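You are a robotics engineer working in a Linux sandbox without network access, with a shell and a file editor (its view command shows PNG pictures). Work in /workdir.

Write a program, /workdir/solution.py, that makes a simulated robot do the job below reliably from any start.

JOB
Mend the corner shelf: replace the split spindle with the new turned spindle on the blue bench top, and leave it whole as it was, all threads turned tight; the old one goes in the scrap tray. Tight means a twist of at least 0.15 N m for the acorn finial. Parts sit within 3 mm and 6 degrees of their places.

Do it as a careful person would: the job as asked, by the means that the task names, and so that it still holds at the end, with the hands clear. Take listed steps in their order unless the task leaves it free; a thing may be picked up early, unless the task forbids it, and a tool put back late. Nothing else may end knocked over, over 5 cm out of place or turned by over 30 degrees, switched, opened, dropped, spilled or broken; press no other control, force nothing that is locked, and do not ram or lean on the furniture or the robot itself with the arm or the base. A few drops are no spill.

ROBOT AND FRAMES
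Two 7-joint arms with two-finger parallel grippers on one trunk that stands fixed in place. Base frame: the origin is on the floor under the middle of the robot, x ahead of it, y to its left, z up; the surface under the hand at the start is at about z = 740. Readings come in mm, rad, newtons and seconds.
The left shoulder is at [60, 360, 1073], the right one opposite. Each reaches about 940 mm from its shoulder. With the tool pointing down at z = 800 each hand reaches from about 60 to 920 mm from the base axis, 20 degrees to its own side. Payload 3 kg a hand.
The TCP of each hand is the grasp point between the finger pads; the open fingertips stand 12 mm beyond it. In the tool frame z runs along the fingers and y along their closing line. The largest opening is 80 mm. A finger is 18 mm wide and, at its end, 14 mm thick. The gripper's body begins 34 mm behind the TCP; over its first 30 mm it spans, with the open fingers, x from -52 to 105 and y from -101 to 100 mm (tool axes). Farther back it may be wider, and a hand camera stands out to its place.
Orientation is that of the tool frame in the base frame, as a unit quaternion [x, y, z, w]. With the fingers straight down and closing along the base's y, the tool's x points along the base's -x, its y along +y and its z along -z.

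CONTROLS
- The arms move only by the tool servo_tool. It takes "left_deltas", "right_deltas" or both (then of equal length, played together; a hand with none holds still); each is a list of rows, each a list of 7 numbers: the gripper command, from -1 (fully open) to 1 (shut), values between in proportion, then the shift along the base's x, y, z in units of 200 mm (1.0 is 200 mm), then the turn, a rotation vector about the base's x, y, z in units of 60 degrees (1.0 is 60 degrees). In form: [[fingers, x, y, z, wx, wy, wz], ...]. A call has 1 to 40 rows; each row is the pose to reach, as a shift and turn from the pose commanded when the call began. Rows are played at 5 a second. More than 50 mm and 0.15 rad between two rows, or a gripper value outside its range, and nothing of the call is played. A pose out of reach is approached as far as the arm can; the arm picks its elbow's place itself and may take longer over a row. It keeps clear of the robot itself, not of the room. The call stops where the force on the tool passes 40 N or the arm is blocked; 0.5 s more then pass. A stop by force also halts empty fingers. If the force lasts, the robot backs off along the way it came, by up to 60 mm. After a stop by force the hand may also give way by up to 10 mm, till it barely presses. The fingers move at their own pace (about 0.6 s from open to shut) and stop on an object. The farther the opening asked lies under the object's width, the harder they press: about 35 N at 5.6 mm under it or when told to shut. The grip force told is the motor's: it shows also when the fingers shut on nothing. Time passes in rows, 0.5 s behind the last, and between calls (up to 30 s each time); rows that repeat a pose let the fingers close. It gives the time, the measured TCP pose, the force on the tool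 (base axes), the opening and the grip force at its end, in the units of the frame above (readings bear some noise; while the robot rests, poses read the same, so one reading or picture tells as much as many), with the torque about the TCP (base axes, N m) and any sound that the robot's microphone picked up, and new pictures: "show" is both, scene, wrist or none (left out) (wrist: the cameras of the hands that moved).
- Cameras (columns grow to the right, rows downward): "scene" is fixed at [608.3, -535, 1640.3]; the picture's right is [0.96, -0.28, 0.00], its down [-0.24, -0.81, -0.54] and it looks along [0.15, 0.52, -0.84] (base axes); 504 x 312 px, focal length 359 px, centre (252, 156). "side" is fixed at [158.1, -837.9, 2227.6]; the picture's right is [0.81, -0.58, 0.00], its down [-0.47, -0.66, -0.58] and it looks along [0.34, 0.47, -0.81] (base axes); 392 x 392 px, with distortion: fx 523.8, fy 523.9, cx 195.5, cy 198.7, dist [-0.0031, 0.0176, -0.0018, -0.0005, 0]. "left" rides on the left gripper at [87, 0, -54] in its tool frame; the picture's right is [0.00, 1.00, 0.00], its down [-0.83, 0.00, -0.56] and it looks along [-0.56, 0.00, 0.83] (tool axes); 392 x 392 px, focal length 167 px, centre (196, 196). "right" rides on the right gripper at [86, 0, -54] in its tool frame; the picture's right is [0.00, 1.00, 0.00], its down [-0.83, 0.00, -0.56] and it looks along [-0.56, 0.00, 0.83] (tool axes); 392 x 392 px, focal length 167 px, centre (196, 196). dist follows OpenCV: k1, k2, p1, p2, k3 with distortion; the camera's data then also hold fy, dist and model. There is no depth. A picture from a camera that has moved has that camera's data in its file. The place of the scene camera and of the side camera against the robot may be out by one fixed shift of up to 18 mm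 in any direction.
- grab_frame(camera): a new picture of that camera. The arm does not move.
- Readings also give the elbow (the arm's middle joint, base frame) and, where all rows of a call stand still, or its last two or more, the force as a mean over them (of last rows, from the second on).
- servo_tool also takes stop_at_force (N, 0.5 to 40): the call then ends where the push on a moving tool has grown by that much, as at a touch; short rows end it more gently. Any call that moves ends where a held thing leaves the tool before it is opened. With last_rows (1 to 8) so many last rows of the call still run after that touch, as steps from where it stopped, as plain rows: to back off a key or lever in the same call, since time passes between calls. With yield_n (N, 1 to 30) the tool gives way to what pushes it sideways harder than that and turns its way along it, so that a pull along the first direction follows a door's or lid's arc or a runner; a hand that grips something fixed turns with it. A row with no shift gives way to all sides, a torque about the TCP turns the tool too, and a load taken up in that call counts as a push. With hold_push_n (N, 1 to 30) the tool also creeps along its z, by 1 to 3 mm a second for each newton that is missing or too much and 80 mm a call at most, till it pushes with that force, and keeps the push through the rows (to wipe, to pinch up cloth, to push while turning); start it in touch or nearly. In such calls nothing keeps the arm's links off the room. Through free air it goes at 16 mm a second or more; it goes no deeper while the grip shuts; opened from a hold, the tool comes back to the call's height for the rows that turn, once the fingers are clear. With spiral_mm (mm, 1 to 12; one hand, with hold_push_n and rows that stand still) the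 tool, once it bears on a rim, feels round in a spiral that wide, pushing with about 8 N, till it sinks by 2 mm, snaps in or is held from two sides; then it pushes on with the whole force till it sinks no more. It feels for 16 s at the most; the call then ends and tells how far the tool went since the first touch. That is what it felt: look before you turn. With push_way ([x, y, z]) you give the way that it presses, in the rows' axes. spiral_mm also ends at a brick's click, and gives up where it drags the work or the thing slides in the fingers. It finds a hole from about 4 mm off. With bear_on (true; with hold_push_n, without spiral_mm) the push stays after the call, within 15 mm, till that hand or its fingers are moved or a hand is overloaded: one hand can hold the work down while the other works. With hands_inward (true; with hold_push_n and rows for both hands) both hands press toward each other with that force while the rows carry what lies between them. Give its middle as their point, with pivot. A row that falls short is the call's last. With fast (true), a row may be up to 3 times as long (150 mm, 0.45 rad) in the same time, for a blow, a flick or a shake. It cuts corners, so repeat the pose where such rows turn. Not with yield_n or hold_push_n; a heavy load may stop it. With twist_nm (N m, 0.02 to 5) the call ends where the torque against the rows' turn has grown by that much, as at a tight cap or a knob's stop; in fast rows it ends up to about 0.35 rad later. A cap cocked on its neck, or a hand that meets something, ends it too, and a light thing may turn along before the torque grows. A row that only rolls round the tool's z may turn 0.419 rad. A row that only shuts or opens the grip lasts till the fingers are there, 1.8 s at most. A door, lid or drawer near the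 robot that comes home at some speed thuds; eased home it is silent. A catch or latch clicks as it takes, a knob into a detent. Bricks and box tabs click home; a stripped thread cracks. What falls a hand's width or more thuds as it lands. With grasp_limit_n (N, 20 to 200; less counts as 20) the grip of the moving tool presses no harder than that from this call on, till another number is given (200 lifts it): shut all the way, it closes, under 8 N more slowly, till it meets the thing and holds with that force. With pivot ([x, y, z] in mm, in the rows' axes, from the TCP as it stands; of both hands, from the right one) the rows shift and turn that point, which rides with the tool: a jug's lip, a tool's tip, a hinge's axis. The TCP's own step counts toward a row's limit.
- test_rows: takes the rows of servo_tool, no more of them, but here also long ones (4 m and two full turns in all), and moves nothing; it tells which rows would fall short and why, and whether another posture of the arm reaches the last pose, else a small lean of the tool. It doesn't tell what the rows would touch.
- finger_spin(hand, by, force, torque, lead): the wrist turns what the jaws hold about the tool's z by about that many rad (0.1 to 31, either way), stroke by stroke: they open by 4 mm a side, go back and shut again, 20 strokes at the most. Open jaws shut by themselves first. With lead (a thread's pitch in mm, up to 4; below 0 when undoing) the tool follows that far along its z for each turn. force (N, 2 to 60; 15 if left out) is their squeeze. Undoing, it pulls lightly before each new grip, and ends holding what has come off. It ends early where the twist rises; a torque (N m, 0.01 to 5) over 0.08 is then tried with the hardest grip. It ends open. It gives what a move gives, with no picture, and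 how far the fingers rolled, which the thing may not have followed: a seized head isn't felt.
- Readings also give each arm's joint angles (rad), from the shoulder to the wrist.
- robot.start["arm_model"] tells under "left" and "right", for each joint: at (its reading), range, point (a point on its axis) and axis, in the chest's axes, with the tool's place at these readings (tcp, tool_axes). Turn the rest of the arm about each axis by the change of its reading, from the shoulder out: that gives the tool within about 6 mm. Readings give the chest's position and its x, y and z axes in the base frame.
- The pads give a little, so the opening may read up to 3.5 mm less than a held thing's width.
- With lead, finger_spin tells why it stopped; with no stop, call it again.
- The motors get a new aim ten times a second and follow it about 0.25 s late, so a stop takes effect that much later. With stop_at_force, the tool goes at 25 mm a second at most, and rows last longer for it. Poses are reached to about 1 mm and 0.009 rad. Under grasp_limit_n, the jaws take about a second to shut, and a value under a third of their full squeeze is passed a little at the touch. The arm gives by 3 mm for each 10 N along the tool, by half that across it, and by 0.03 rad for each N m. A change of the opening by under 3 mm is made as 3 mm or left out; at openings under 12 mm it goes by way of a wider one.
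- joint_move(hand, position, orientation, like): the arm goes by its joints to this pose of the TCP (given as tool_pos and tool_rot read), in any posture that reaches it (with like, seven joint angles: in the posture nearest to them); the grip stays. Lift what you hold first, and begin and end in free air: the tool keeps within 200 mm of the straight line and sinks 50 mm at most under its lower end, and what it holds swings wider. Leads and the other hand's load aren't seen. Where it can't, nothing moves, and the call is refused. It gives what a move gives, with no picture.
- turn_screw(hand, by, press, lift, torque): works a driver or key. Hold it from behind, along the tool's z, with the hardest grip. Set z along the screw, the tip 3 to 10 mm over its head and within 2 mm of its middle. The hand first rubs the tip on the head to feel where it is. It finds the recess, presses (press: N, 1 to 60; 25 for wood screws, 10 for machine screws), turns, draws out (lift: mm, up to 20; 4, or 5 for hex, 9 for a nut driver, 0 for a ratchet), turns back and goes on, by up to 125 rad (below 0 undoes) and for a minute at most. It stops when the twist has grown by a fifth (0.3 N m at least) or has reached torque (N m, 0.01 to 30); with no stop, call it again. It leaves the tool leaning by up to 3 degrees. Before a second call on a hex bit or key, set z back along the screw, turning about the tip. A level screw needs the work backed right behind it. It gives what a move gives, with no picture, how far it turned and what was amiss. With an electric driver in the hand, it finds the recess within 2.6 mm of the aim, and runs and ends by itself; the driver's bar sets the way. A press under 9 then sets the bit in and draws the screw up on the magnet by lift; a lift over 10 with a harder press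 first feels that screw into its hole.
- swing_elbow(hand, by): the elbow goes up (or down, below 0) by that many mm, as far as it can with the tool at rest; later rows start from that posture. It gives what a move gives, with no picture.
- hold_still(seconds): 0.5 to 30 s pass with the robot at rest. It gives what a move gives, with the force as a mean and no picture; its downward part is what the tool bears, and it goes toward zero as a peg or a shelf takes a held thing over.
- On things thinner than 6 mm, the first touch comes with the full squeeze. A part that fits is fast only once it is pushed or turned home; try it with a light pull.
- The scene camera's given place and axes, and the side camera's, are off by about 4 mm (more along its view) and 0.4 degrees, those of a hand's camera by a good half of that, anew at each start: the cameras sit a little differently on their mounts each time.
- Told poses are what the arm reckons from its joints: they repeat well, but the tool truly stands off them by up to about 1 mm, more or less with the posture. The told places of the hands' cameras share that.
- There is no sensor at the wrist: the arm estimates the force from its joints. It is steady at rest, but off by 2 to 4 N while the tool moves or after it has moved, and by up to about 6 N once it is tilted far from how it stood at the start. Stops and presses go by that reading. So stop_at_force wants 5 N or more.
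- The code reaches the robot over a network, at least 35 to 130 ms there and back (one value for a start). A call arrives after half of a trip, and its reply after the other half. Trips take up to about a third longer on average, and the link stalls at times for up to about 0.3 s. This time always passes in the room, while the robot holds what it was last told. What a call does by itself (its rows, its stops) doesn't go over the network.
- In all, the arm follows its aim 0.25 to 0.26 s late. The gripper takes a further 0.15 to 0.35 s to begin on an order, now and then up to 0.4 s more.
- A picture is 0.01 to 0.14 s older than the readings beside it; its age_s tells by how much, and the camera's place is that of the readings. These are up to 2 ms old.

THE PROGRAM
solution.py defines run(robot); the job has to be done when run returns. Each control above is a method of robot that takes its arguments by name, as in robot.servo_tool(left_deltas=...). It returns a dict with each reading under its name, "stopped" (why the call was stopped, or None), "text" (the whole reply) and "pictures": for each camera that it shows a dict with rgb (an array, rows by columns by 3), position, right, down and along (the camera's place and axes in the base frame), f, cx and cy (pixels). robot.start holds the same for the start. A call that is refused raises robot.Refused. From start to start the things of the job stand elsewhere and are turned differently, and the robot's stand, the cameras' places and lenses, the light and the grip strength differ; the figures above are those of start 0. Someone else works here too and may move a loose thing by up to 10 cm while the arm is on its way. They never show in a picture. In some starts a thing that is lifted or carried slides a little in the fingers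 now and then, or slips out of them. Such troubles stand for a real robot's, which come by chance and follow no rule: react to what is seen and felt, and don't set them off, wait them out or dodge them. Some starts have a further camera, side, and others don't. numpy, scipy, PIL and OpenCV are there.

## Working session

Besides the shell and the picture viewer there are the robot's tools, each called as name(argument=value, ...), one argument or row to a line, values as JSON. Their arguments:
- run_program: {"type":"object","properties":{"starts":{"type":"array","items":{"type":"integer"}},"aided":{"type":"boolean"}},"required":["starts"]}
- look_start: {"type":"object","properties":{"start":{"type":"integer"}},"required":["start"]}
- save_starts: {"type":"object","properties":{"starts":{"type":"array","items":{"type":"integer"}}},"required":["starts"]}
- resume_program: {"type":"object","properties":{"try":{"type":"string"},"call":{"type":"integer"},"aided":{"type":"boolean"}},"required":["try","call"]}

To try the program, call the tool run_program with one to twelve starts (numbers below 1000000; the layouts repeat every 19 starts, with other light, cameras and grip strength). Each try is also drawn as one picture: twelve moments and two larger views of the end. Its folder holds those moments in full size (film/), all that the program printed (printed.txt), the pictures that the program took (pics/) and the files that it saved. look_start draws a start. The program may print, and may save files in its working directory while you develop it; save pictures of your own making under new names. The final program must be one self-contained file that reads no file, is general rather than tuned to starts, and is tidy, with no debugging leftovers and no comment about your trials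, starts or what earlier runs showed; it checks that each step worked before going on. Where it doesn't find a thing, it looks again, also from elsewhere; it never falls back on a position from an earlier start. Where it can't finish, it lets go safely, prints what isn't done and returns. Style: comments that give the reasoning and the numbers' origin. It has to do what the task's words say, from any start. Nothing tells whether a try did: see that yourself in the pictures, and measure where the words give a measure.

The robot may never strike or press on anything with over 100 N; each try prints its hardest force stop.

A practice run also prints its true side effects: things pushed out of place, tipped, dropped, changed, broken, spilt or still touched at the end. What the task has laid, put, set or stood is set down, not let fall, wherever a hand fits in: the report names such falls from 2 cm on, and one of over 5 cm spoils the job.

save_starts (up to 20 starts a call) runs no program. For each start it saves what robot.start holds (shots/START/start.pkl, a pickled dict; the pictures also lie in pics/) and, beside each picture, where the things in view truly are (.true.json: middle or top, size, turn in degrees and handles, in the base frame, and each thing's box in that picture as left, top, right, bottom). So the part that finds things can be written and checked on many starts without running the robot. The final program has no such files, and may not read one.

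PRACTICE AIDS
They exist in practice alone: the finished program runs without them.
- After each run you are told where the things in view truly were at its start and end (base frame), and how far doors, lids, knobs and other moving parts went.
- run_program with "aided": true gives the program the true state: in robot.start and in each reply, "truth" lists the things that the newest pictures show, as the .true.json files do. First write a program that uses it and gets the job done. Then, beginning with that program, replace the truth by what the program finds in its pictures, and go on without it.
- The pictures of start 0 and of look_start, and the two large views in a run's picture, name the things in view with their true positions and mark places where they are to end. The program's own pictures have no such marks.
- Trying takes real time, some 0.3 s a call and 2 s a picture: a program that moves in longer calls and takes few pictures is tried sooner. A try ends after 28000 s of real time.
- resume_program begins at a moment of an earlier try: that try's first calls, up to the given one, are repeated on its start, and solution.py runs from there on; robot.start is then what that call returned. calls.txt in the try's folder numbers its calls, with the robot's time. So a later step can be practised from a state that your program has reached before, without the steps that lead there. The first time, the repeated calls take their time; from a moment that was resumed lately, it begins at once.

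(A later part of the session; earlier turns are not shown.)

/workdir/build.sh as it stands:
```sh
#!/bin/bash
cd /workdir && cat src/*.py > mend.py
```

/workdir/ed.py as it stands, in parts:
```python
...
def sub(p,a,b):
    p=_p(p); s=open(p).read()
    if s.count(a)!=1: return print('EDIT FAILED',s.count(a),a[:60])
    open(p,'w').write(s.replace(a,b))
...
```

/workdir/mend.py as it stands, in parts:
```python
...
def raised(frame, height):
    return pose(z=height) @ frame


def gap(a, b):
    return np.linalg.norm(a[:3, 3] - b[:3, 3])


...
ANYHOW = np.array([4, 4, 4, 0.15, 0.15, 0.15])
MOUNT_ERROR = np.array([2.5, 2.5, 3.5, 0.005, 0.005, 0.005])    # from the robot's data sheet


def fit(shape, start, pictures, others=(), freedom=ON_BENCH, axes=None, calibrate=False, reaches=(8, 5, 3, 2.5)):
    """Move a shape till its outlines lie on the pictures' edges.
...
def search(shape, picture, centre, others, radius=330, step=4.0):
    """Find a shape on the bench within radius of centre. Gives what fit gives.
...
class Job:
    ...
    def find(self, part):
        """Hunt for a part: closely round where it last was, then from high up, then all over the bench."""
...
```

```bash
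cd /workdir && sed -n 1,420p src/d_job.py | cat -n
```

```text
     1	# ------------------------------------------------------------------- the job
     2	YAWS = np.radians(np.arange(0, 360, 10))
     3	TIPPING = -0.82             # the lean at which the back of the hand all but touches the bench
     4	STOOPING = 0.55             # the lean at which its camera does
     5	LAYING = -0.61              # the lean at which its back clears the tray's rim
     6	CELL = 5.0
     7	XS, YS = np.arange(150, 1100, CELL), np.arange(-900, 600, CELL)
     8	# Spots to look at that between them show all the bench in reach.
     9	OUTLOOKS = list(np.array([(620, -150), (620, 200), (500, -480), (400, -150), (780, -400)]))
    10	SCRAP, SLIDE_BACK = "put the split spindle in the tray", "leave the shelf where it stood"
    11	
    12	
    13	def on_chart(cells, points):
    14	    indices = [(points[..., 0] - XS[0]) / CELL, (points[..., 1] - YS[0]) / CELL]
    15	    return map_coordinates(cells, indices, order=0, mode="nearest")
    16	
    17	
    18	def largest_patch(cells):
    19	    _, labels = cv2.connectedComponents(cells.astype(np.uint8), connectivity=4)
    20	    return (labels == np.bincount(labels[cells > 0], minlength=1).argmax()).astype(np.uint8)
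    21	
    22	
    23	def outline_of(cells, gap):
    24	    return spaced(cv2.convexHull(np.argwhere(cells))[:, 0] * CELL + [XS[0], YS[0]], gap)[0]
    25	
    26	
    27	def distance(points, spots):
    28	    """The least distance in plan."""
    29	    return cKDTree(points[:, :2]).query(spots)[0].min()
    30	
    31	
    32	def low_hold(part, spine, along, yaw, lean):
    33	    """A hold on a fallen part, with the fingers' lowest corner 2 mm over what it lies on."""
    34	    _, width, height, rounding = part.core
    35	    depth = rounding + width * abs(spine[2, 1]) + height * abs(spine[2, 2])
    36	    corner = 12 * np.cos(lean) + 9 * abs(np.sin(lean))      # a finger ends 12 mm past the TCP and is 18 mm wide
    37	    return raised(tool_pose(moved(spine, (along, 0, 0)), yaw, lean), corner + 2 - depth)
    38	
    39	
    40	def holds(part, frame):
    41	    """The holds to carry a part that stands at frame, or else to bring it a step nearer to standing.
    42	
    43	    A lying part is taken by its neck with the hand leaning far back; leaning forward then stands it on
    44	    its foot. A rail that was stood on end so is taken again from its top side and laid down the same way.
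    45	    """
    46	    spine = frame @ part.spine
    47	    if not isinstance(part, Rail):
    48	        if frame[2, 2] > 0.9:
    49	            return [tool_pose(moved(frame, (0, 0, part.hold)), yaw) for yaw in YAWS]
    50	    elif frame[2, 2] > 0.9:         # 6 mm off its middle, the camera sees a stud hole
    51	        return [frame @ pose(yaw=yaw) @ tool_pose((-6, 0, part.hold), 0) for yaw in (0, np.pi)]
    52	    elif spine[2, 0] > 0.9:
    53	        return [spine @ low_hold(part, pose(), part.neck, 0, TIPPING)]
    54	    return [low_hold(part, spine, part.neck, heading(spine[:, 0]), TIPPING)]
    55	
    56	
    57	def makeshift_holds(part):
    58	    """Any holds that get a part out of a tight spot."""
    59	    spine = part.pose @ part.spine
    60	    yaws = [heading(spine[:, 0]) + yaw for yaw in YAWS
    61	            if abs(np.cos(yaw)) > 0.9 or abs(spine[2, 0]) > 0.7 or isinstance(part, Finial)]
    62	    stations = np.linspace(-1, 1, part.neck // 4 | 1) * part.neck * 1.35
    63	    grips = list(itertools.product(stations, yaws))
    64	    if isinstance(part, Spindle):
    65	        grips += [(0, heading(spine[:, 0]) + yaw) for yaw in (-np.pi / 2, np.pi / 2)]
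    66	    return [low_hold(part, spine, *grip, lean) for grip in grips for lean in (0, -0.4, 0.4, -0.75)]
    67	
    68	
    69	def opening_for(part, tool):
    70	    """A part that is taken by its ends needs the fingers wider apart."""
    71	    across = abs(tool[:3, 1] @ (part.pose @ part.spine)[:3, 0])
    72	    return min(80, max(part.width + PLAY, (across > 0.5) * 2 * (part.core[0] * across + part.core[3] + 8)))
    73	
    74	
    75	class Job:
    76	    def __init__(self, robot):
    77	        self.robot, self.hand, self.idle = robot, Hand(robot, "right"), Hand(robot, "left")
    78	        self.shelf, self.block, self.tray = Thing("shelf", BOARD), Thing("block", BLOCK), Thing("tray", TRAY)
    79	        self.spindles = [Spindle("spindle", SPINDLE, self.shelf, pose(*xy, BOARD_TOP - TENON)) for xy in SOCKETS]
    80	        self.new, self.old = Spindle("new spindle", SPINDLE, self.block, BLOCK_HOLES[0]), None
    81	        self.new.fitted = False
    82	        self.rails = [Rail("lower rail", LOWER_RAIL, self.shelf, pose(SPAN / 2, 0, RAIL_SEAT)),
    83	                      Rail("upper rail", UPPER_RAIL, self.shelf, pose(0, SPAN / 2, RAIL_SEAT, np.pi / 2))]
    84	        self.finials = [Finial(f"{name} finial", FINIAL, self.shelf, pose(*xy, RAIL_TOP))
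    85	                        for name, xy in zip(("first", "corner", "third"), POSTS)]
    86	        self.things = [self.shelf, self.block, self.tray, self.new] + self.spindles + self.rails + self.finials
    87	        self.bare = np.full((len(XS), len(YS)), -1)     # 1 for bare bench, 0 for anything else, -1 where unseen
    88	        self.room = np.zeros(self.bare.shape)           # how far it is to anything but bare bench
    89	        self.leaflet = self.rim = NO_POINTS
    90	        self.blocked = []                               # poses that the hand couldn't get down to
    91	        self.dragged = np.zeros(2)
    92	
    93	    # ---- knowing where things are
    94	    def scene(self, root):
    95	        """The pieces of a thing and its parts, in its own frame, and all other pieces in the room's."""
    96	        body = root.shape + [piece for t in self.things if t.base is root for piece in placed(t.shape, t.place)]
    97	        others = [t for t in self.things if root not in (t, t.root)]
    98	        held = pieces_of(t for t in others if t.base is self.hand)
    99	        return body, pieces_of(t for t in others if t.base is not self.hand) + [(HIDDEN, points) for _, points in held]
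   100	
   101	    def obstacles(self, but=()):
   102	        standing = pieces_of(t for t in self.things if t.base is not self.hand and t not in but)
   103	        face = NO_POINTS if self.shelf in but else moved(self.shelf.pose, BOARD_FACE)
   104	        return np.vstack([points_of(standing), face, self.leaflet, self.rim])
   105	
   106	    def look_from(self, tool):
   107	        """A picture from that pose, or from as near to it as the arm's reach and the leaflet allow."""
   108	        tool = self.hand.nearest(tool)
   109	        sheet = self.leaflet[self.leaflet[:, 2] > tool[2, 3]]
   110	        for _ in range(20):
   111	            if distance(sheet, [tool[:2, 3]]) < 125:
   112	                tool = self.hand.nearest(pose(-10) @ tool)
   113	        self.travel(self.aloft(tool))
   114	        return self.hand.look()
   115	
   116	    def look_down(self, spot, height, turn=0.0):
   117	        """A picture with a spot of the bench in its middle; the camera sits 87 mm back and looks 29 degrees ahead."""
   118	        yaw = heading(spot - self.hand.shoulder[:2]) + turn
   119	        return self.look_from(pose(*spot, BENCH, yaw) @ tool_pose((87 - 0.55 * (height + 54), 0, height), 0))
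   120	
   121	    def seek(self, thing):
   122	        """Look for the shelf, the block or the tray from high up: where it last was, then all over the bench."""
   123	        body, others = self.scene(thing)
   124	        spots = [] if thing.place is None else [middle(placed(body, thing.place))]
   125	        for turn, spot in itertools.product((0, 0.8), spots + OUTLOOKS):
   126	            for _ in range(2):          # a find at the picture's side is checked in the middle of another
   127	                picture = self.look_down(spot, 400, turn)
   128	                place, match = search(body, picture, spot, others)
   129	                if match < 0.45:
   130	                    break
   131	                aimed, spot = spot, middle(placed(body, place))
   132	                if np.linalg.norm(spot - aimed) < 80:
   133	                    thing.place = place
   134	                    return picture
   135	        raise Failed(f"the {thing.name} can't be found")
   136	
   137	    def ground(self):
   138	        """A function that gives the least height for points: the bench's, the board's or, past the rim, sky-high."""
   139	        heights = np.full(self.bare.shape, 1e4)
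   140	        for points, height in ((self.rim, BENCH), (moved(self.shelf.pose, BOARD_FACE), BENCH + BOARD_TOP)):
   141	            cells = np.round((points[:, 1::-1] - [YS[0], XS[0]]) / CELL).astype(np.int32)
   142	            cv2.fillConvexPoly(heights, cv2.convexHull(cells), height)
   143	        return partial(on_chart, cv2.erode(heights, np.ones((3, 3), np.uint8)))
   144	
   145	    def look_round(self, spot, height):
   146	        """Pictures of a spot from four sides. What falls may shift other things, so those near it are placed afresh."""
   147	        turns = np.radians([-90, 0, 90, 180])[::1 if self.hand.polar(self.hand.pose)[3] < 0 else -1]
   148	        pictures = [self.look_down(spot, height, turn) for turn in turns]
   149	        for thing in self.things:
   150	            if not thing.base and not thing.lost and np.linalg.norm(middle(pieces_of([thing])) - spot) < 250:
   151	                body, others = self.scene(thing)
   152	                place, match = fit(body, thing.pose, pictures, others)
   153	                if match > 0.7:
   154	                    thing.place = place
   155	        for picture in pictures:
   156	            self.chart(picture)
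   157	        return pictures
   158	
   159	    def find(self, part):
   160	        """Hunt for a part: closely round where it last was, then from high up, then all over the bench."""
   161	        part.lose("is lost")
   162	        self.hand.go(self.aloft(self.hand.pose), 25)
   163	        self.hand.fingers(80)
   164	        berths = [(self.shelf, part.seat)] + [(self.block, hole) for hole in BLOCK_HOLES if isinstance(part, Spindle)]
   165	        last = (part.pose @ part.spine)[:2, 3]
   166	        for spot, height in [(last, 150)] + [(spot, 330) for spot in [last] + OUTLOOKS]:
   167	            place = part.pose
   168	            for _ in range(3):
   169	                pictures = self.look_round(spot, height)
   170	                likely = [place] + [base.pose @ berth for base, berth in berths]
   171	                place, match = hunt(part, pictures, spot, height, self.scene(part)[1], self.ground(), likely)
   172	                if match < 0.45:
   173	                    break
   174	                aimed, spot = spot, (place @ part.spine)[:2, 3]
   175	                if height == 150 and np.linalg.norm(spot - aimed) < 70:
   176	                    part.place, part.lost = place, False
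   177	                    for base, berth in berths:      # it may have dropped straight back in
   178	                        off = inv(base.pose @ berth) @ place
   179	                        if np.linalg.norm(off[:3, 3] * [1, 1, 0.3]) < 3 and off[2, 2] > 0.995:
   180	                            part.base, part.place = base, berth if off[2, 3] < 2 else berth @ off
   181	                    return
   182	                height = 150
   183	        raise Failed(f"the {part.name} can't be found")
   184	
   185	    def chart(self, picture):
   186	        """Note where the picture shows bare bench, and so where its rim, 35 mm high, runs.
   187	
   188	        What known things cover counts as bare till it is seen: they are kept track of.
   189	        """
   190	        known = cv2.dilate(picture.draw(pieces_of(self.things)), np.ones((9, 9), np.uint8))
   191	        covered = picture.from_above(known, XS, YS, BENCH) > 0
   192	        bench = picture.from_above(cv2.medianBlur(picture.bench, 5), XS, YS, BENCH, unseen=-100)
   193	        self.bare[covered & (self.bare < 0)] = 1
   194	        self.bare = np.where(covered | (bench < 0), self.bare, bench > 0.5)
   195	        top = largest_patch(self.bare > 0)      # the floor beyond the rim has the same colour
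   196	        self.room = CELL * cv2.distanceTransform(top, cv2.DIST_L2, 5)
   197	        self.rim = np.array([(x, y, BENCH + z) for x, y in outline_of(top, 10) for z in (15, 35)])
   198	
   199	    def survey(self):
   200	        self.idle.retire()
   201	        pictures = [self.seek(thing) for thing in (self.shelf, self.tray, self.block)]
   202	        for picture in pictures + [self.look_down(np.array([440, -440]), 400)]:
   203	            self.chart(picture)
   204	        # All else on the bench is the leaflet behind the work, 270 mm high and leaning back by 20 degrees.
   205	        strange = (self.bare == 0) & (self.ground()(np.dstack(np.meshgrid(XS, YS, indexing="ij"))) == BENCH)
   206	        strange = cv2.morphologyEx(strange.astype(np.uint8), cv2.MORPH_OPEN, np.ones((7, 7), np.uint8))
   207	        if strange.any():
   208	            foot = outline_of(largest_patch(strange), 15)
   209	            self.leaflet = np.array([(x + 0.36 * z, y, BENCH + z) for x, y in foot for z in range(0, 280, 20)])
   210	
   211	    def measure_shelf(self, calibrate=False):
   212	        """Look at both rows from both sides. Such views can also show where the camera truly sits on the hand."""
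   213	        hand = self.hand
   214	        views = [((SPAN / 2, 30, 152), -np.pi / 2), ((30, SPAN / 2, 152), np.pi),
   215	                 ((SPAN / 2, 10, 170), np.pi / 2), ((10, SPAN / 2, 170), 0)]
   216	        views = sorted((self.shelf.pose @ tool_pose(*view) for view in views), key=lambda view: hand.polar(view)[3],
   217	                       reverse=bool(hand.polar(hand.pose)[3] > 0))
   218	        self.put_away()
   219	        hand.go(self.aloft(hand.pose), 25)
   220	        hand.fingers(80)
   221	        pictures = [self.look_from(view) for view in views]
   222	        body, others = self.scene(self.shelf)
   223	        mount = hand.mount.copy()
   224	        place, match = fit(body, self.shelf.pose, pictures, others, calibrate=calibrate)
   225	        if match < (0.65 if calibrate else 0.5):    # later on, a loose rail may lie on it
   226	            hand.mount[:] = mount
   227	            self.seek(self.shelf)
   228	            raise Failed("the views of the shelf don't agree")
   229	        self.shelf.place = place
   230	        return pictures
   231	
   232	    def find_split(self):
   233	        self.make_room()
   234	        pictures = self.measure_shelf(calibrate=True)
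   235	        above = pieces_of(self.rails + self.finials)
   236	        marks = [max(blemish(picture, spindle.pose, above) for picture in pictures) for spindle in self.spindles]
   237	        if max(marks) <= 2 * sorted(marks)[-2]:
   238	            raise Failed("no spindle stands out as split")
   239	        self.old = self.spindles.pop(np.argmax(marks))
   240	        self.old.name, self.new.seat = "split spindle", self.old.seat
   241	        self.spindles.append(self.new)
   242	
   243	    def check_load(self, picture):
   244	        """Measure how the load sits in the fingers, as it may have slid; gives the match."""
   245	        hand, part = self.hand, self.hand.load
   246	        others = self.scene(part)[1]
   247	        x, _, z, _ = (part.place @ part.spine)[:, 0]
   248	        axes = hand.pose @ pose(pitch=np.arctan2(x, z))     # z along the part, y from pad to pad
   249	        rail = isinstance(part, Rail)
   250	        freedom = np.array([2, 1, 2, 0.005, 0.05, 0] if rail else [0.3, 1, 2, 0, 0.015, 0])
   251	        found, match = fit(part.shape, part.pose, [picture], others, freedom / 2, axes, reaches=(4, 4, 3, 2.5))
   252	        if match < 0.8:
   253	            for along, down in itertools.product((-4, 0, 4) if rail else [0], range(-4, 13, 2)):
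   254	                start = raised(axes @ pose(z=along) @ inv(axes) @ part.pose, -down)
   255	                other, better = fit(part.shape, start, [picture], others, freedom, axes)
   256	                better -= 0.02 * gap(other @ part.spine, part.pose @ part.spine)    # a slide needs good evidence
   257	                if better > match:
   258	                    found, match = other, better
   259	        if match > 0.55:
   260	            part.place = inv(hand.pose) @ found
   261	        return match
   262	
   263	    # ---- getting about
   264	    def aloft(self, tool):
   265	        """The pose, raised till the fingertips, the camera and the load pass 12 mm over everything."""
   266	        low, load = [(0, 0, 12), (97, 0, -45)], self.hand.load
   267	        if load:
   268	            low = np.vstack([low, points_of(placed(load.shape, load.place))])
   269	        tops = points_of(pieces_of(t for t in self.things if t is not load))[:, 2]
   270	        return raised(tool, max(0, tops.max(initial=BENCH) + 12 - moved(tool, low)[:, 2].min()))
   271	
   272	    def route(self, near, far):
   273	        """The poses that a load passes between one near the shelf and one farther off, where it is turned.
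   274	
   275	        The way avoids the shelf's inner corner, which the hand can't reach into: small parts go
   276	        round the outside of the gallery, rails along their own line.
   277	        """
   278	        def stop(spot):
   279	            reach, bearing, _, _, _ = hand.polar(shelf @ pose(*spot))
   280	            _, begun, z, roll, lean = hand.polar(near)
   281	            return hand.from_polar(reach, bearing, max(z, far[2, 3]), np.clip(roll + begun - bearing, -2.7, 2.7), lean)
   282	
   283	        def cost(spots):
   284	            line = np.vstack([np.linspace(a, b, 40) for a, b in zip([first, *spots], [*spots, last])])
   285	            inside = (line.min(1) > 5 - out) * (1 - ramp(np.linalg.norm(line, axis=1), 170, 220))
   286	            return np.linalg.norm(np.diff(line, axis=0), axis=1) @ (1 + 20 * inside[1:]) + 30 * len(spots)
   287	        hand, shelf, out = self.hand, self.shelf.pose, 0 if isinstance(self.hand.load, Rail) else 20
   288	        first, last = (moved(inv(shelf), tool[:3, 3])[:2] for tool in (near, far))
   289	        spots = {(x, -out)[::way] for x in (-out, SPAN / 2, SPAN + 25) for way in (1, -1)} | {(185, 185)}
   290	        spots = [s for s in sorted(spots) if hand.spare_reach(stop(s)) > 0 and clearance(stop(s), 30, self.leaflet) > 8]
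   291	        way = min((way for count in range(4) for way in itertools.permutations(spots, count)), key=cost)
   292	        return [stop(spot) for spot in way] + [hand.within(stop(last), 690)] * bool(twist(near, far) > 0.5)
   293	
   294	    def travel(self, target):
   295	        """Go up, across and down."""
   296	        hand = self.hand
   297	        start, end = self.aloft(hand.pose), self.aloft(target)
   298	        hand.go(start, 25)
   299	        if hand.load and gap(start, end) > 30:
   300	            centre = self.shelf.pose @ pose(60, 60)
   301	            leaving = gap(start, centre) < gap(end, centre)
   302	            for stop in self.route(start, end) if leaving else self.route(end, start)[::-1]:
   303	                hand.go(stop)
   304	        hand.go(end)
   305	        hand.go(target, 25)
   306	
   307	    def merit(self, tool, opening, points):
   308	        """Above 0 if the hand can come down to a pose; higher with room round it, reach to spare and a short way."""
   309	        hand = self.hand
   310	        reach = hand.spare_reach(tool)
   311	        if sum(gap(tool, other) < 15 and twist(tool, other) < 0.3 for other in self.blocked) > 1:
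   312	            return 0
   313	        near = points[np.linalg.norm(points - tool[:3, 3], axis=1) < 220]
   314	        room = reach > 0 and min(clearance(raised(tool, height), opening, near) for height in (0, 25, 50))
   315	        roll = abs(hand.polar(tool)[3] - hand.polar(hand.pose)[3])
   316	        way = twist(tool, hand.pose) / 2 + roll + min(np.hypot(*(tool - hand.pose)[:2, 3]), 10) / 20
   317	        return (room > 0.4) * (20 + min(room, 10) + min(reach, 24) / 4 - way)
   318	
   319	    def best(self, tools, opening=None, part=None):
   320	        """The pose of most merit, with the fingers that far open, or as far as the part needs."""
   321	        tools = [self.hand.from_polar(*self.hand.polar(tool)) for tool in tools]    # this levels the jaws
   322	        points = self.obstacles()
   323	        merits = [self.merit(tool, opening or opening_for(part, tool), points) for tool in tools]
   324	        if not any(merits):
   325	            raise NoRoom("the hand has no room or reach for that")
   326	        return tools[np.argmax(merits)]
   327	
   328	    def approach(self, thing, plan, height, marks=()):
   329	        """Come to hover height over plan(), a pose that depends on where the thing is; gives that pose.
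   330	
   331	        Someone may have moved the thing, so it is looked at from a safe height first, then from close by.
   332	        """
   333	        hand, least = self.hand, 0.55 if thing is self.tray else 0.7
   334	        for tries in range(8):
   335	            hover = raised(plan(), height)
   336	            if tries and np.hypot(*(hover - hand.pose)[:2, 3]) < 10 and twist(hover, hand.pose) < 0.2:
   337	                hand.go(hover, 25)
   338	            else:
   339	                self.travel(self.aloft(hover))
   340	            picture, root = hand.look(), thing.root
   341	            body, others = self.scene(root)
   342	            place, match = fit(body, root.pose, [picture], others)
   343	            if isinstance(hand.load, Rail):     # it hides its own row, so the shelf was measured beforehand
   344	                if match < 0.45 or gap(place, root.pose) > 5:
   345	                    raise Failed("the shelf isn't where it was")
   346	            elif match >= least:
   347	                root.place = place
   348	                for mark in placed(marks, place):
   349	                    root.place = pinpoint(mark, picture) @ place
   350	            elif least > 0.45 or not isinstance(root, Part):    # a part just found on the board may show poorly
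   351	                (self.find if isinstance(root, Part) else self.seek)(root)
   352	                least = 0.45
   353	                continue
   354	            if hand.load:
   355	                self.check_load(picture)
   356	            aim = plan()
   357	            if gap(raised(aim, height), hand.pose) < 5 and twist(aim, hand.pose) < 0.05:
   358	                return aim
   359	        raise Failed(f"the {thing.name} can't be made out")
   360	
   361	    def straddle(self, thing, plan):
   362	        """Bring the open fingers down round a thing."""
   363	        hand = self.hand
   364	        target = self.approach(thing, plan, 48)
   365	        hand.fingers(opening_for(thing, target) if isinstance(thing, Part) else Rail.width + PLAY)
   366	        hand.go(raised(target, 48))
   367	        if hand.feel_down(target[2, 3]) > target[2, 3] + 4:
   368	            self.blocked.append(target)
   369	            raise Failed(f"the fingers met something on their way to the {thing.name}")
   370	        hand.settle(target)
   371	
   372	    # ---- taking and putting
   373	    def pick(self, part):
   374	        def plan():
   375	            tools = holds(part, part.pose)
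   376	            if isinstance(part, Rail) and part.pose[2, 2] > 0.9:        # the same hold has to reach the shelf
   377	                fittings = holds(part, self.shelf.pose @ part.seat)
   378	                tools = [tool for tool, fitting in zip(tools, fittings) if self.hand.spare_reach(fitting) > 5]
   379	            try:
   380	                return self.best(tools, part=part)
   381	            except NoRoom:
   382	                return self.best(makeshift_holds(part), part=part)
   383	        # A loose rail that is moved along its length at the last moment still gets caught, but in the wrong place.
   384	        least = 0.7 * (isinstance(part, Rail) and not part.base and not part.lost)
   385	        if part.lost:
   386	            self.find(part)
   387	        try:
   388	            plan()
   389	        except NoRoom:
   390	            self.unblock(part)
   391	        if isinstance(part, Finial) and part.base is self.shelf:
   392	            self.unscrew(part)
   393	        else:
   394	            self.straddle(part, plan)
   395	        self.lift(part, least)
   396	
   397	    def unblock(self, part):
   398	        """Make way to a fallen part: move as few other parts as will do, or else slide the shelf away from it."""
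   399	        def clear(tool, points):
   400	            return self.merit(tool, opening_for(part, tool), points)
   401	        loose = {t: points_of(pieces_of([t])) for t in self.things if isinstance(t, Part) and t is not part}
   402	        fixed, around = self.obstacles(loose), self.obstacles([*loose, self.shelf])
   403	        tools = [tool for tool in makeshift_holds(part) if clear(tool, around)]
   404	        ways = [[t for t in loose if not clear(tool, loose[t])] for tool in tools if clear(tool, fixed)]
   405	        if ways:
   406	            for blocker in min(ways, key=len):
   407	                self.take_off(blocker)
   408	        elif tools and self.ground()((part.pose @ part.spine)[None, :3, 3]) == BENCH:
   409	            self.make_room(points_of(pieces_of([part])))
   410	        self.find(part)
   411	
   412	    def lift(self, part, least):
   413	        """Draw a part straight up, slowly while studs or a socket guide it.
   414	
   415	        The shelf has to stay behind, and the part has to show in the fingers with at least that match.
   416	        """
   417	        hand, shelf = self.hand, self.shelf
   418	        place = inv(shelf.pose) @ part.pose
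   419	        hand.take(part)
   420	        hand.go(raised(hand.pose, 12), 5)
```

```bash
cd /workdir && cat -n src/d_job.py | sed -n 421,900p
```

```text
   421	        picture = hand.look()
   422	        if gap(place, part.seat) < 10:
   423	            body, others = self.scene(shelf)
   424	            found, match = fit(body, raised(shelf.pose, 3), [picture], others, ANYHOW * [1, 1, 2, 0.2, 0.2, 0.2])
   425	            if match > 0.5 and ((found - shelf.pose) @ place)[2, 3] > 7:
   426	                hand.go(raised(hand.pose, -12), 3)
   427	                hand.let_go()
   428	                part.base, part.place = shelf, place
   429	                raise Failed(f"the {part.name} still holds on to the shelf")
   430	        if self.check_load(picture) < least:
   431	            self.set_down(raised(hand.pose, -12))
   432	            raise part.lose("doesn't sit in the fingers as it should")
   433	        hand.go(raised(hand.pose, 20), 8)
   434	
   435	    def resting_lean(self):
   436	        """The lean at which to put the load down: upright if the hold allows, else on end or as it lay."""
   437	        hand, part = self.hand, self.hand.load
   438	        x, y, z, _ = part.place[:, 2]
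   439	        if abs(y) < 0.5 and z < -0.55:
   440	            return min(np.arctan2(-x, -z), STOOPING)
   441	        x, _, z, _ = (part.place @ part.spine)[:, 0]
   442	        if isinstance(part, Rail) and z < -0.55:
   443	            return np.arctan2(-x, -z)
   444	        lean = hand.polar(hand.pose)[4]
   445	        ahead, _, up = tool_pose((0, 0, 0), 0, lean)[:3, :3] @ (x, 0, z)
   446	        return np.clip(lean - ahead * up, TIPPING, STOOPING)
   447	
   448	    def free_spots(self, lean):
   449	        """Poses of the hand that put its load on bare bench, the best first."""
   450	        hand, part, points = self.hand, self.hand.load, self.obstacles()
   451	        frame = tool_pose((0, 0, 0), 0, lean) @ part.place
   452	        held = points_of(placed(part.shape, frame))
   453	        grid = np.array([spot for spot in itertools.product(XS[::5], YS[::5], YAWS[::3])
   454	                         if 380 < np.hypot(*(hand.shoulder[:2] - spot[:2])) < 690])
   455	        spots, ways = grid[:, :2], np.column_stack([np.cos(grid[:, 2]), np.sin(grid[:, 2])])
   456	        feet = spots[:, None] + ways[:, None] * np.linspace(held[:, 0].min() + 7, held[:, 0].max() - 7, 12)[:, None]
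   457	        # Open fingers reach 45 mm out; the palm 107 mm, and it comes down to 46 mm over the bench.
   458	        spare = np.min([on_chart(self.room, feet).min(1) - 45, cKDTree(points[:, :2]).query(feet)[0].min(1) - 60,
   459	                        cKDTree(points[points[:, 2] > BENCH + 42, :2]).query(spots)[0] - 125], axis=0)
   460	        # The way should be short, but what isn't upright yet may roll or topple, and wants more room.
   461	        way = np.linalg.norm(spots - middle(pieces_of([self.shelf])), axis=1)
   462	        order = np.argsort(way - 20 * np.minimum(spare, 50) * (frame[2, 2] < 0.99), kind="stable")
   463	        return [tool_pose((x, y, BENCH - held[:, 2].min()), yaw, lean) for x, y, yaw in grid[order[spare[order] > 0]]]
   464	
   465	    def park(self):
   466	        """Put the load on a spot where it can be taken again, and that a last look shows to be bare."""
   467	        hand, part, points = self.hand, self.hand.load, self.obstacles()
   468	
   469	        def easy(tool):
   470	            return hand.spare_reach(tool) > 50 and self.merit(tool, part.width + PLAY, points)
   471	        for _ in range(4):
   472	            lean = self.resting_lean()
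   473	            spots = (tool for tool in self.free_spots(lean)
   474	                     if easy(tool) and any(map(easy, holds(part, tool @ part.place))))
   475	            target = self.best(itertools.islice(spots, 8), part.width + PLAY)
   476	            self.travel(self.aloft(target))
   477	            picture = hand.look()
   478	            self.chart(picture)
   479	            if any(np.allclose(target, spot) for spot in self.free_spots(lean)):
   480	                self.check_load(picture)
   481	                target = tool_pose(target[:3, 3], yaw_of(target), self.resting_lean())
   482	                foot = points_of(placed(part.shape, target @ part.place))[:, 2].min()
   483	                return self.set_down(raised(target, BENCH - foot))
   484	        raise Failed(f"there is no free spot for the {part.name}")
   485	
   486	    def set_down(self, target):
   487	        """Lower the load till it touches, and let go."""
   488	        hand, part = self.hand, self.hand.load
   489	        hand.go(raised(target, 12), 20)
   490	        if hand.feel_down(target[2, 3] - 1.5, 2) > target[2, 3] + 7:
   491	            raise Failed(f"something is in the way of the {part.name}")
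   492	        hand.let_go()
   493	        part.place = raised(part.place, BENCH - points_of(pieces_of([part]))[:, 2].min())
   494	
   495	    def insert(self, base, seat, depth):
   496	        """Lower a spindle into its socket, or a rail over its studs and tenons; these guide it for depth mm."""
   497	        hand, part = self.hand, self.hand.load
   498	
   499	        def plan():
   500	            frame = base.pose @ seat
   501	            frames = [frame] if isinstance(part, Rail) else [pose(*frame[:3, 3], yaw) for yaw in YAWS]
   502	            return self.best([f @ inv(part.place) for f in frames], part.width + PLAY)
   503	        for _ in range(2):
   504	            target = self.approach(base, plan, depth + 8, placed(SOCKET * isinstance(part, Spindle), seat))
   505	            hand.settle(raised(target, depth + 8))
   506	            caught = np.inf
   507	            while 3.5 < (height := hand.feel_down(target[2, 3] - 2, 2, tries=1) - target[2, 3]) < caught - 3:
   508	                caught = height         # on a rim, a stud, a tenon or the half lap's shoulder
   509	                hand.wiggle()
   510	            if height <= 3.5:
   511	                hand.let_go()
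   512	                part.base, part.place = base, seat
   513	                return
   514	            hand.go(raised(hand.pose, depth + 8 - height), 5)
   515	        raise Failed(f"the {part.name} doesn't go home")
   516	
   517	    def put_away(self):
   518	        """A spindle stands only in a hole: one of the block's or, at a pinch, its own socket."""
   519	        part = self.hand.load
   520	        holes = [hole for hole in BLOCK_HOLES if all(t.place is not hole for t in self.things)]
   521	        if isinstance(part, Spindle) and part.place[2, 2] < -0.55 and holes:
   522	            self.insert(self.block, holes[0], TENON)
   523	        elif isinstance(part, Spindle) and -0.98 < part.place[2, 2] < -0.55:
   524	            self.insert(self.shelf, part.seat, TENON)
   525	        elif part:
   526	            self.park()
   527	
   528	    def fetch(self, part):
   529	        """Get a part upright into the hand; a fallen one is put down and taken anew till it is."""
   530	        for _ in range(6):
   531	            if self.hand.load is part and part.place[2, 2] < -0.98 and abs(part.place[0, 3]) < 15:
   532	                return
   533	            self.put_away()
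   534	            self.pick(part)
   535	        raise Failed(f"the {part.name} can't be stood up")
   536	
   537	    # ---- moving the whole shelf
   538	    def make_room(self, avoid=None):
   539	        """Slide the shelf, as little as will do, to where the hand can work on it; with avoid, 50 mm away from it."""
   540	        def slack(shift):
   541	            posts = moved(self.shelf.pose, [(*xy, 0) for xy in POSTS])[:, :2] + shift
   542	            reaches = np.linalg.norm(posts - self.hand.shoulder[:2], axis=1)
   543	            slacks = [765 - reaches.max(), reaches.min() - 335, distance(sheet, posts) - 118]
   544	            if avoid is not None:
   545	                slacks.append(distance(avoid, outline + shift) - distance(avoid, outline) - 40)
   546	            return min(slacks)
   547	        # Turning a finial swings the camera round at 107 mm, 150 mm over the bench.
   548	        sheet = self.leaflet[self.leaflet[:, 2] > BENCH + 130]
   549	        outline = moved(self.shelf.pose, BOARD[0][1])[:, :2]
   550	        if slack(np.zeros(2)) >= 0:
   551	            return
   552	        self.put_away()
   553	        others = np.vstack([points_of(self.scene(self.shelf)[1]), self.leaflet])
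   554	        berth = min(20, distance(others, outline) - 1)
   555	        for shift in sorted(itertools.product(range(-200, 201, 5), repeat=2), key=np.linalg.norm):
   556	            if slack(shift) >= 10:
   557	                swept = np.vstack([outline + share * np.array(shift) for share in np.linspace(0.2, 1, 5)])
   558	                if distance(others, swept) >= berth and on_chart(self.room, swept).min() > 0:
   559	                    return self.drag(np.array(shift, float))
   560	        self.seek(self.shelf)
   561	        raise Failed("there is no place to slide the shelf to")
   562	
   563	    def drag(self, shift):
   564	        """Slide the shelf by a rail, held where the palm and the camera fit between the finials, or else by a post."""
   565	        def plan():
   566	            tools = [rail.pose @ pose(yaw=yaw) @ tool_pose((28, 0, rail.hold), 0)
   567	                     for rail in self.rails if rail.base is self.shelf for yaw in (0, np.pi)]
   568	            tools = tools or [self.shelf.pose @ tool_pose((*xy, RAIL_SEAT), yaw) for xy in POSTS for yaw in YAWS]
   569	            return self.best([tool for tool in tools if hand.spare_reach(pose(*shift) @ tool) > 0], opening)
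   570	        hand, opening = self.hand, Rail.width + PLAY
   571	        self.straddle(self.shelf, plan)
   572	        if not hand.grip(22, Rail.width):
   573	            raise Failed("the shelf isn't between the fingers")
   574	        hand.go(pose(*shift) @ hand.pose, 6)
   575	        self.shelf.place = pose(*shift) @ self.shelf.place
   576	        self.dragged += shift
   577	        hand.fingers(opening)
   578	
   579	    def slide_back(self):
   580	        if self.dragged.any():
   581	            self.drag(-self.dragged)
   582	
   583	    # ---- taking apart
   584	    def wound(self, frame, way):
   585	        """The hold on a finial that stands at frame, with the wrist wound back for a stroke that way."""
   586	        distance, bearing, z, _, _ = self.hand.polar(raised(frame, Finial.hold))
   587	        return self.hand.from_polar(distance, bearing, z, -way * STROKE / 2, 0)
   588	
   589	    def unscrew(self, finial):
   590	        """Turn a finial up to its stud's tip, 1 mm to the turn; the thread lets go a turn before that."""
   591	        hand = self.hand
   592	        self.straddle(finial, lambda: self.wound(finial.pose, 1))
   593	        hand.roll_to_end(1)
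   594	        if not hand.grip(finial.width, finial.width):
   595	            raise finial.lose("isn't between the fingers")
   596	        finial.fitted, rise = False, STROKE / (2 * np.pi)
   597	        count = max(2, round((STUD_TOP - finial.place[2, 3]) / rise))
   598	        for k in range(count):
   599	            hand.stroke(1, 20 if k else 200, keep=k == count - 1)
   600	            finial.place = raised(finial.place, rise)
   601	
   602	    def covering(self, part):
   603	        """The parts that hold a part on the shelf, topmost first."""
   604	        stack = self.finials + self.rails[::-1] + [part]
   605	        return [t for t in stack[:stack.index(part)] if t.base is self.shelf and not isinstance(part, Finial)]
   606	
   607	    def take_off(self, part):
   608	        for part in self.covering(part) * (part.base is self.shelf) + [part]:
   609	            self.make_room()
   610	            self.fetch(part)
   611	            self.put_away()
   612	
   613	    def in_tray(self, picture):
   614	        """Whether the picture shows wood on the tray's floor; a spindle covers 900 square mm."""
   615	        floor = moved(self.tray.pose, [(x, y, 10) for x in range(-64, 65, 2) for y in range(-44, 45, 2)])
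   616	        return 4 * picture.read(picture.wood * ~picture.hidden, picture.project(floor)).sum() > 300
   617	
   618	    def lay_in_tray(self):
   619	        """The hand can't lean far in the tray, so the spindle's foot is set on its floor and the rest is laid over."""
   620	        def plan():
   621	            return self.best([pose(*self.tray.pose[:3, 3], yaw) @ tool_pose((x, 0, 33), 0, LAYING)
   622	                              for yaw in YAWS for x in (16, 26)], Spindle.width + PLAY)
   623	        hand = self.hand
   624	        end = self.approach(self.tray, plan, 100)
   625	        length = self.old.place[2, 3]
   626	        foot = pose(*end[:2, 3], BENCH + 6, yaw_of(end)) @ pose(-np.sqrt(length ** 2 - 27 ** 2))
   627	        arc = [foot @ tool_pose((length * np.sin(a), 0, length * np.cos(a)), 0, LAYING)
   628	               for a in np.linspace(-LAYING, np.arccos(27 / length), 8)]
   629	        hand.go(raised(arc[0], 8), 20)
   630	        now = hand.pose
   631	        hand.play([(0, (p - now)[:3, 3], (0, 0, 0)) for p in arc], grasp_limit_n=20, stop_at_force=15)
   632	        hand.let_go()
   633	        hand.go(raised(hand.pose, 100), 25)
   634	        if not self.in_tray(hand.look()):
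   635	            raise self.old.lose("doesn't show in the tray")
   636	
   637	    def scrap(self):
   638	        if not (self.old.lost and self.in_tray(self.look_down(self.tray.pose[:2, 3], 250))):
   639	            self.make_room()
   640	            self.fetch(self.old)
   641	            self.lay_in_tray()
   642	        self.things.remove(self.old)
   643	
   644	    # ---- putting together
   645	    def unfitted(self):
   646	        return [part for part in self.spindles + self.rails + self.finials if not part.fitted]
   647	
   648	    def put_on(self, part):
   649	        for other in self.covering(part):
   650	            self.take_off(other)
   651	        self.make_room()
   652	        if isinstance(part, Rail) and not part.lost:
   653	            self.measure_shelf()
   654	        if not (isinstance(part, Finial) and part.base is self.shelf):
   655	            self.fetch(part)
   656	        if part is not self.unfitted()[0]:      # others had to come off to get at it
   657	            return self.put_away()
   658	        if isinstance(part, Spindle):
   659	            self.insert(self.shelf, part.seat, TENON)
   660	        elif isinstance(part, Rail):
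   661	            self.seat_rail(part)
   662	        else:
   663	            self.screw_on(part)
   664	        part.fitted = True
   665	
   666	    def seat_rail(self, rail):
   667	        """Put a rail on, then press on it with the fingertips, whose height tells that it is home."""
   668	        hand = self.hand
   669	        self.insert(self.shelf, rail.seat, STUD_TOP - RAIL_SEAT)
   670	        home = BENCH + RAIL_TOP + 12
   671	        hand.go(raised(hand.pose, 26), 15)
   672	        hand.fingers(0)
   673	        if hand.feel_down(home - 3, 2) > home + 2.5:
   674	            raise rail.lose("doesn't sit down on its posts")
   675	
   676	    def screw_on(self, finial):
   677	        def plan():
   678	            seat = self.shelf.pose @ finial.seat
   679	            tool = self.wound(seat, -1)
   680	            return pose(*(seat - tool @ finial.place)[:3, 3]) @ tool
   681	        hand = self.hand
   682	        if finial.base is self.shelf:
   683	            self.straddle(finial, lambda: self.wound(finial.pose, -1))
   684	        else:
   685	            # From any lower, the stud's tip would mirror the finial and be hard to see.
   686	            target = self.approach(self.shelf, plan, 48, placed(STUD, finial.seat))
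   687	            hand.go(raised(target, 22), 10)
   688	            hand.settle(raised(target, 22))
   689	            hand.roll_to_end(-1)
   690	            hand.feel_down(target[2, 3] + STUD_TOP - RAIL_TOP - 1.5, 2)
   691	            hand.unload()
   692	            finial.base, finial.place = self.shelf, finial.seat
   693	            # Six quick strokes stay half a turn short of the seat; the rest is felt for.
   694	            for _ in range(6):
   695	                hand.stroke(-1, 20)
   696	        self.tighten(finial)
   697	        finial.place = finial.seat
   698	        self.check_seated(finial)
   699	
   700	    def tighten(self, finial):
   701	        """Turn till the wrist feels 0.2 N m. That reading is rough, so a nip follows, which adds 0.08 N m.
   702	
   703	        The nip is kept short: pads that slip roll the finial, and the shelf with it, out of the fingers.
   704	        """
   705	        hand = self.hand
   706	        if not hand.grip(finial.width, finial.width):
   707	            raise finial.lose("isn't on its stud")
   708	        spins = (hand.call("finger_spin", hand=hand.side, by=12, force=15, torque=0.2, lead=1) for _ in range(4))
   709	        tight = "twist" in next(filter(None, spins), "")
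   710	        if tight:
   711	            hand.fingers(0, 28)
   712	            hand.play([(0, (0, 0, 0), (0, 0, -turn)) for turn in (0.05, 0.1, 0.15)])
   713	        hand.fingers(finial.width + PLAY)
   714	        if not tight:
   715	            raise Failed(f"the {finial.name} doesn't get tight")
   716	
   717	    def check_seated(self, finial):
   718	        """A finial that is tight well over its rail has jammed, and comes off again."""
   719	        picture, others = self.hand.look(), self.scene(finial)[1]
   720	        freedom = np.array([0.5, 0.5, 3, 0, 0, 0])
   721	        found, match = max((fit(finial.shape, raised(finial.pose, height), [picture], others, freedom) for height in (0, 5)),
   722	                           key=lambda find: find[1])
   723	        height = (found - finial.pose)[2, 3]
   724	        if match > 0.7 and height > 3:
   725	            finial.place = raised(finial.seat, height)
   726	            self.pick(finial)
   727	            raise Failed(f"the {finial.name} jammed {height:.0f} mm over its seat")
   728	
   729	    def inspect(self):
   730	        """See that every part is in its place."""
   731	        pictures = self.measure_shelf()
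   732	        for part in self.spindles + self.rails + self.finials:
   733	            _, match = fit(part.shape, part.pose, pictures, self.scene(part)[1], ON_BENCH / 8, reaches=(3, 2.5))
   734	            if match < 0.4:
   735	                print(part.lose("is missing from the shelf"))
   736	
   737	    def steps(self):
   738	        yield "find the shelf, the new spindle and the tray", self.survey
   739	        yield "tell which spindle is split", self.find_split
   740	        while parts := self.covering(self.old):
   741	            yield f"take off the {parts[0].name}", partial(self.take_off, parts[0])
   742	        yield SCRAP, self.scrap
   743	        for _ in range(20):
   744	            if parts := self.unfitted():
   745	                yield f"fit the {parts[0].name}", partial(self.put_on, parts[0])
   746	                if not self.unfitted():
   747	                    yield "look the shelf over", self.inspect
   748	        yield SLIDE_BACK, self.slide_back
   749	
   750	    def attempt(self, what, step):
   751	        """Each step starts from how things stand, so it can simply be tried again."""
   752	        for _ in range(6):
   753	            try:
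   754	                if not self.hand.load and not self.hand.opening:
   755	                    self.hand.let_go()
   756	                if abs(self.hand.reading("joint angles")[2]) > 1.2:     # the first and third joints have wound up
   757	                    self.retire()
   758	                step()
   759	                return True
   760	            except (Failed, self.robot.Refused) as trouble:
   761	                print(f"Trying to {what}: {trouble}")
   762	        return False
   763	
   764	    def retire(self):
   765	        self.travel(tool_pose((540, -360, 1140), 0))
   766	        self.hand.retire()
   767	
   768	
   769	def run(robot):
   770	    job = Job(robot)
   771	    failed = next((what for what, step in job.steps() if not job.attempt(what, step)), None)
   772	    job.attempt("put down what the hand holds", job.put_away)
   773	    job.attempt("clear the hand away", job.retire)
   774	    undone = [failed] * bool(failed) + [SCRAP] * (job.old in [None, *job.things])
   775	    undone += [f"fit the {part.name}" for part in [job.new, *job.unfitted()] if not part.fitted]
   776	    undone += [SLIDE_BACK] * bool(job.dragged.any())
   777	    print("Not done: " + "; ".join(dict.fromkeys(undone)) if undone else "The shelf is mended.")
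```

```bash
cd /workdir && cat ed.py && python - <<'EOF'
from ed import sub
sub('b','''MOUNT_ERROR = np.array([2.5, 2.5, 3.5, 0.005, 0.005, 0.005])    # from the robot's data sheet
''','''MOUNT_ERROR = np.array([2.5, 2.5, 3.5, 0.005, 0.005, 0.005])    # from the robot's data sheet
# Shadows and glare hide up to a quarter of a true outline; stray edges match up to a third of a false one.
SURE, PLAUSIBLE = 0.7, 0.45
''')
sub('d','''                place, match = search(body, picture, spot, others)
                if match < 0.45:''','''                place, match = search(body, picture, spot, others)
                if match < PLAUSIBLE:''')
sub('d','''                if match > 0.7:
                    thing.place = place''','''                if match > SURE:
                    thing.place = place''')
sub('d','''likely)
                if match < 0.45:''','''likely)
                if match < PLAUSIBLE:''')
sub('d','''        hand, least = self.hand, 0.55 if thing is self.tray else 0.7
''','''        hand, least = self.hand, 0.55 if thing is self.tray else SURE       # the tray's model is the roughest
''')
sub('d','if match < 0.45 or gap(place','if match < PLAUSIBLE or gap(place')
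sub('d','''            elif least > 0.45 or not isinstance(root, Part):    # a part just found on the board may show poorly
                (self.find if isinstance(root, Part) else self.seek)(root)
                least = 0.45''','''            elif least > PLAUSIBLE or not isinstance(root, Part):   # a part just found on the board may show poorly
                (self.find if isinstance(root, Part) else self.seek)(root)
                least = PLAUSIBLE''')
sub('d','least = 0.7 * (isinstance','least = SURE * (isinstance')
sub('d','''        freedom = np.array([0.5, 0.5, 3, 0, 0, 0])
        found, match = max((fit(finial.shape, raised(finial.pose, height), [picture], others, freedom) for height in (0, 5)),
                           key=lambda find: find[1])
        height = (found - finial.pose)[2, 3]
        if match > 0.7 and height > 3:''','''        freedom = np.array([0.5, 0.5, 3, 0, 0, 0])
        finds = [fit(finial.shape, raised(finial.pose, height), [picture], others, freedom) for height in (0, 5)]
        found, match = max(finds, key=lambda find: find[1])
        height = (found - finial.pose)[2, 3]
        if match > SURE and height > 3:''')
sub('d','''        """A picture with a spot of the bench in its middle; the camera sits 87 mm back and looks 29 degrees ahead."""''',
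'''        """A picture with a spot of the bench near its middle; the camera sits 87 mm back, 54 mm up and looks ahead."""''')
EOF
./build.sh && cp mend.py solution.py && python -c "import solution" && awk 'length>120{print FILENAME": "FNR": "length}' solution.py; python -m pyflakes solution.py 2>&1 | head; grep -n "open(\|savez\|imwrite\|truth" solution.py; md5sum solution.py; cp -r src src_v3
```

```text
def _p(p): return '/workdir/src/'+{'a':'a_models','b':'b_vision','c':'c_hand','d':'d_job'}[p]+'.py' if len(p)==1 else p
def sub(p,a,b):
    p=_p(p); s=open(p).read()
    if s.count(a)!=1: return print('EDIT FAILED',s.count(a),a[:60])
    open(p,'w').write(s.replace(a,b))
def span(p,a,z,b):
    p=_p(p); s=open(p).read()
    if s.count(a)!=1 or z and z not in s[s.index(a):]: open('/tmp/failed_edit.txt','w').write(b); return print('EDIT FAILED',s.count(a),a[:60])
    i=s.index(a); j=s.index(z,i) if z else len(s); open(p,'w').write(s[:i]+b+s[j:])
python3.13: No module named pyflakes
d51a2ed6740285072d6f6ca836cdd3d9  solution.py
```

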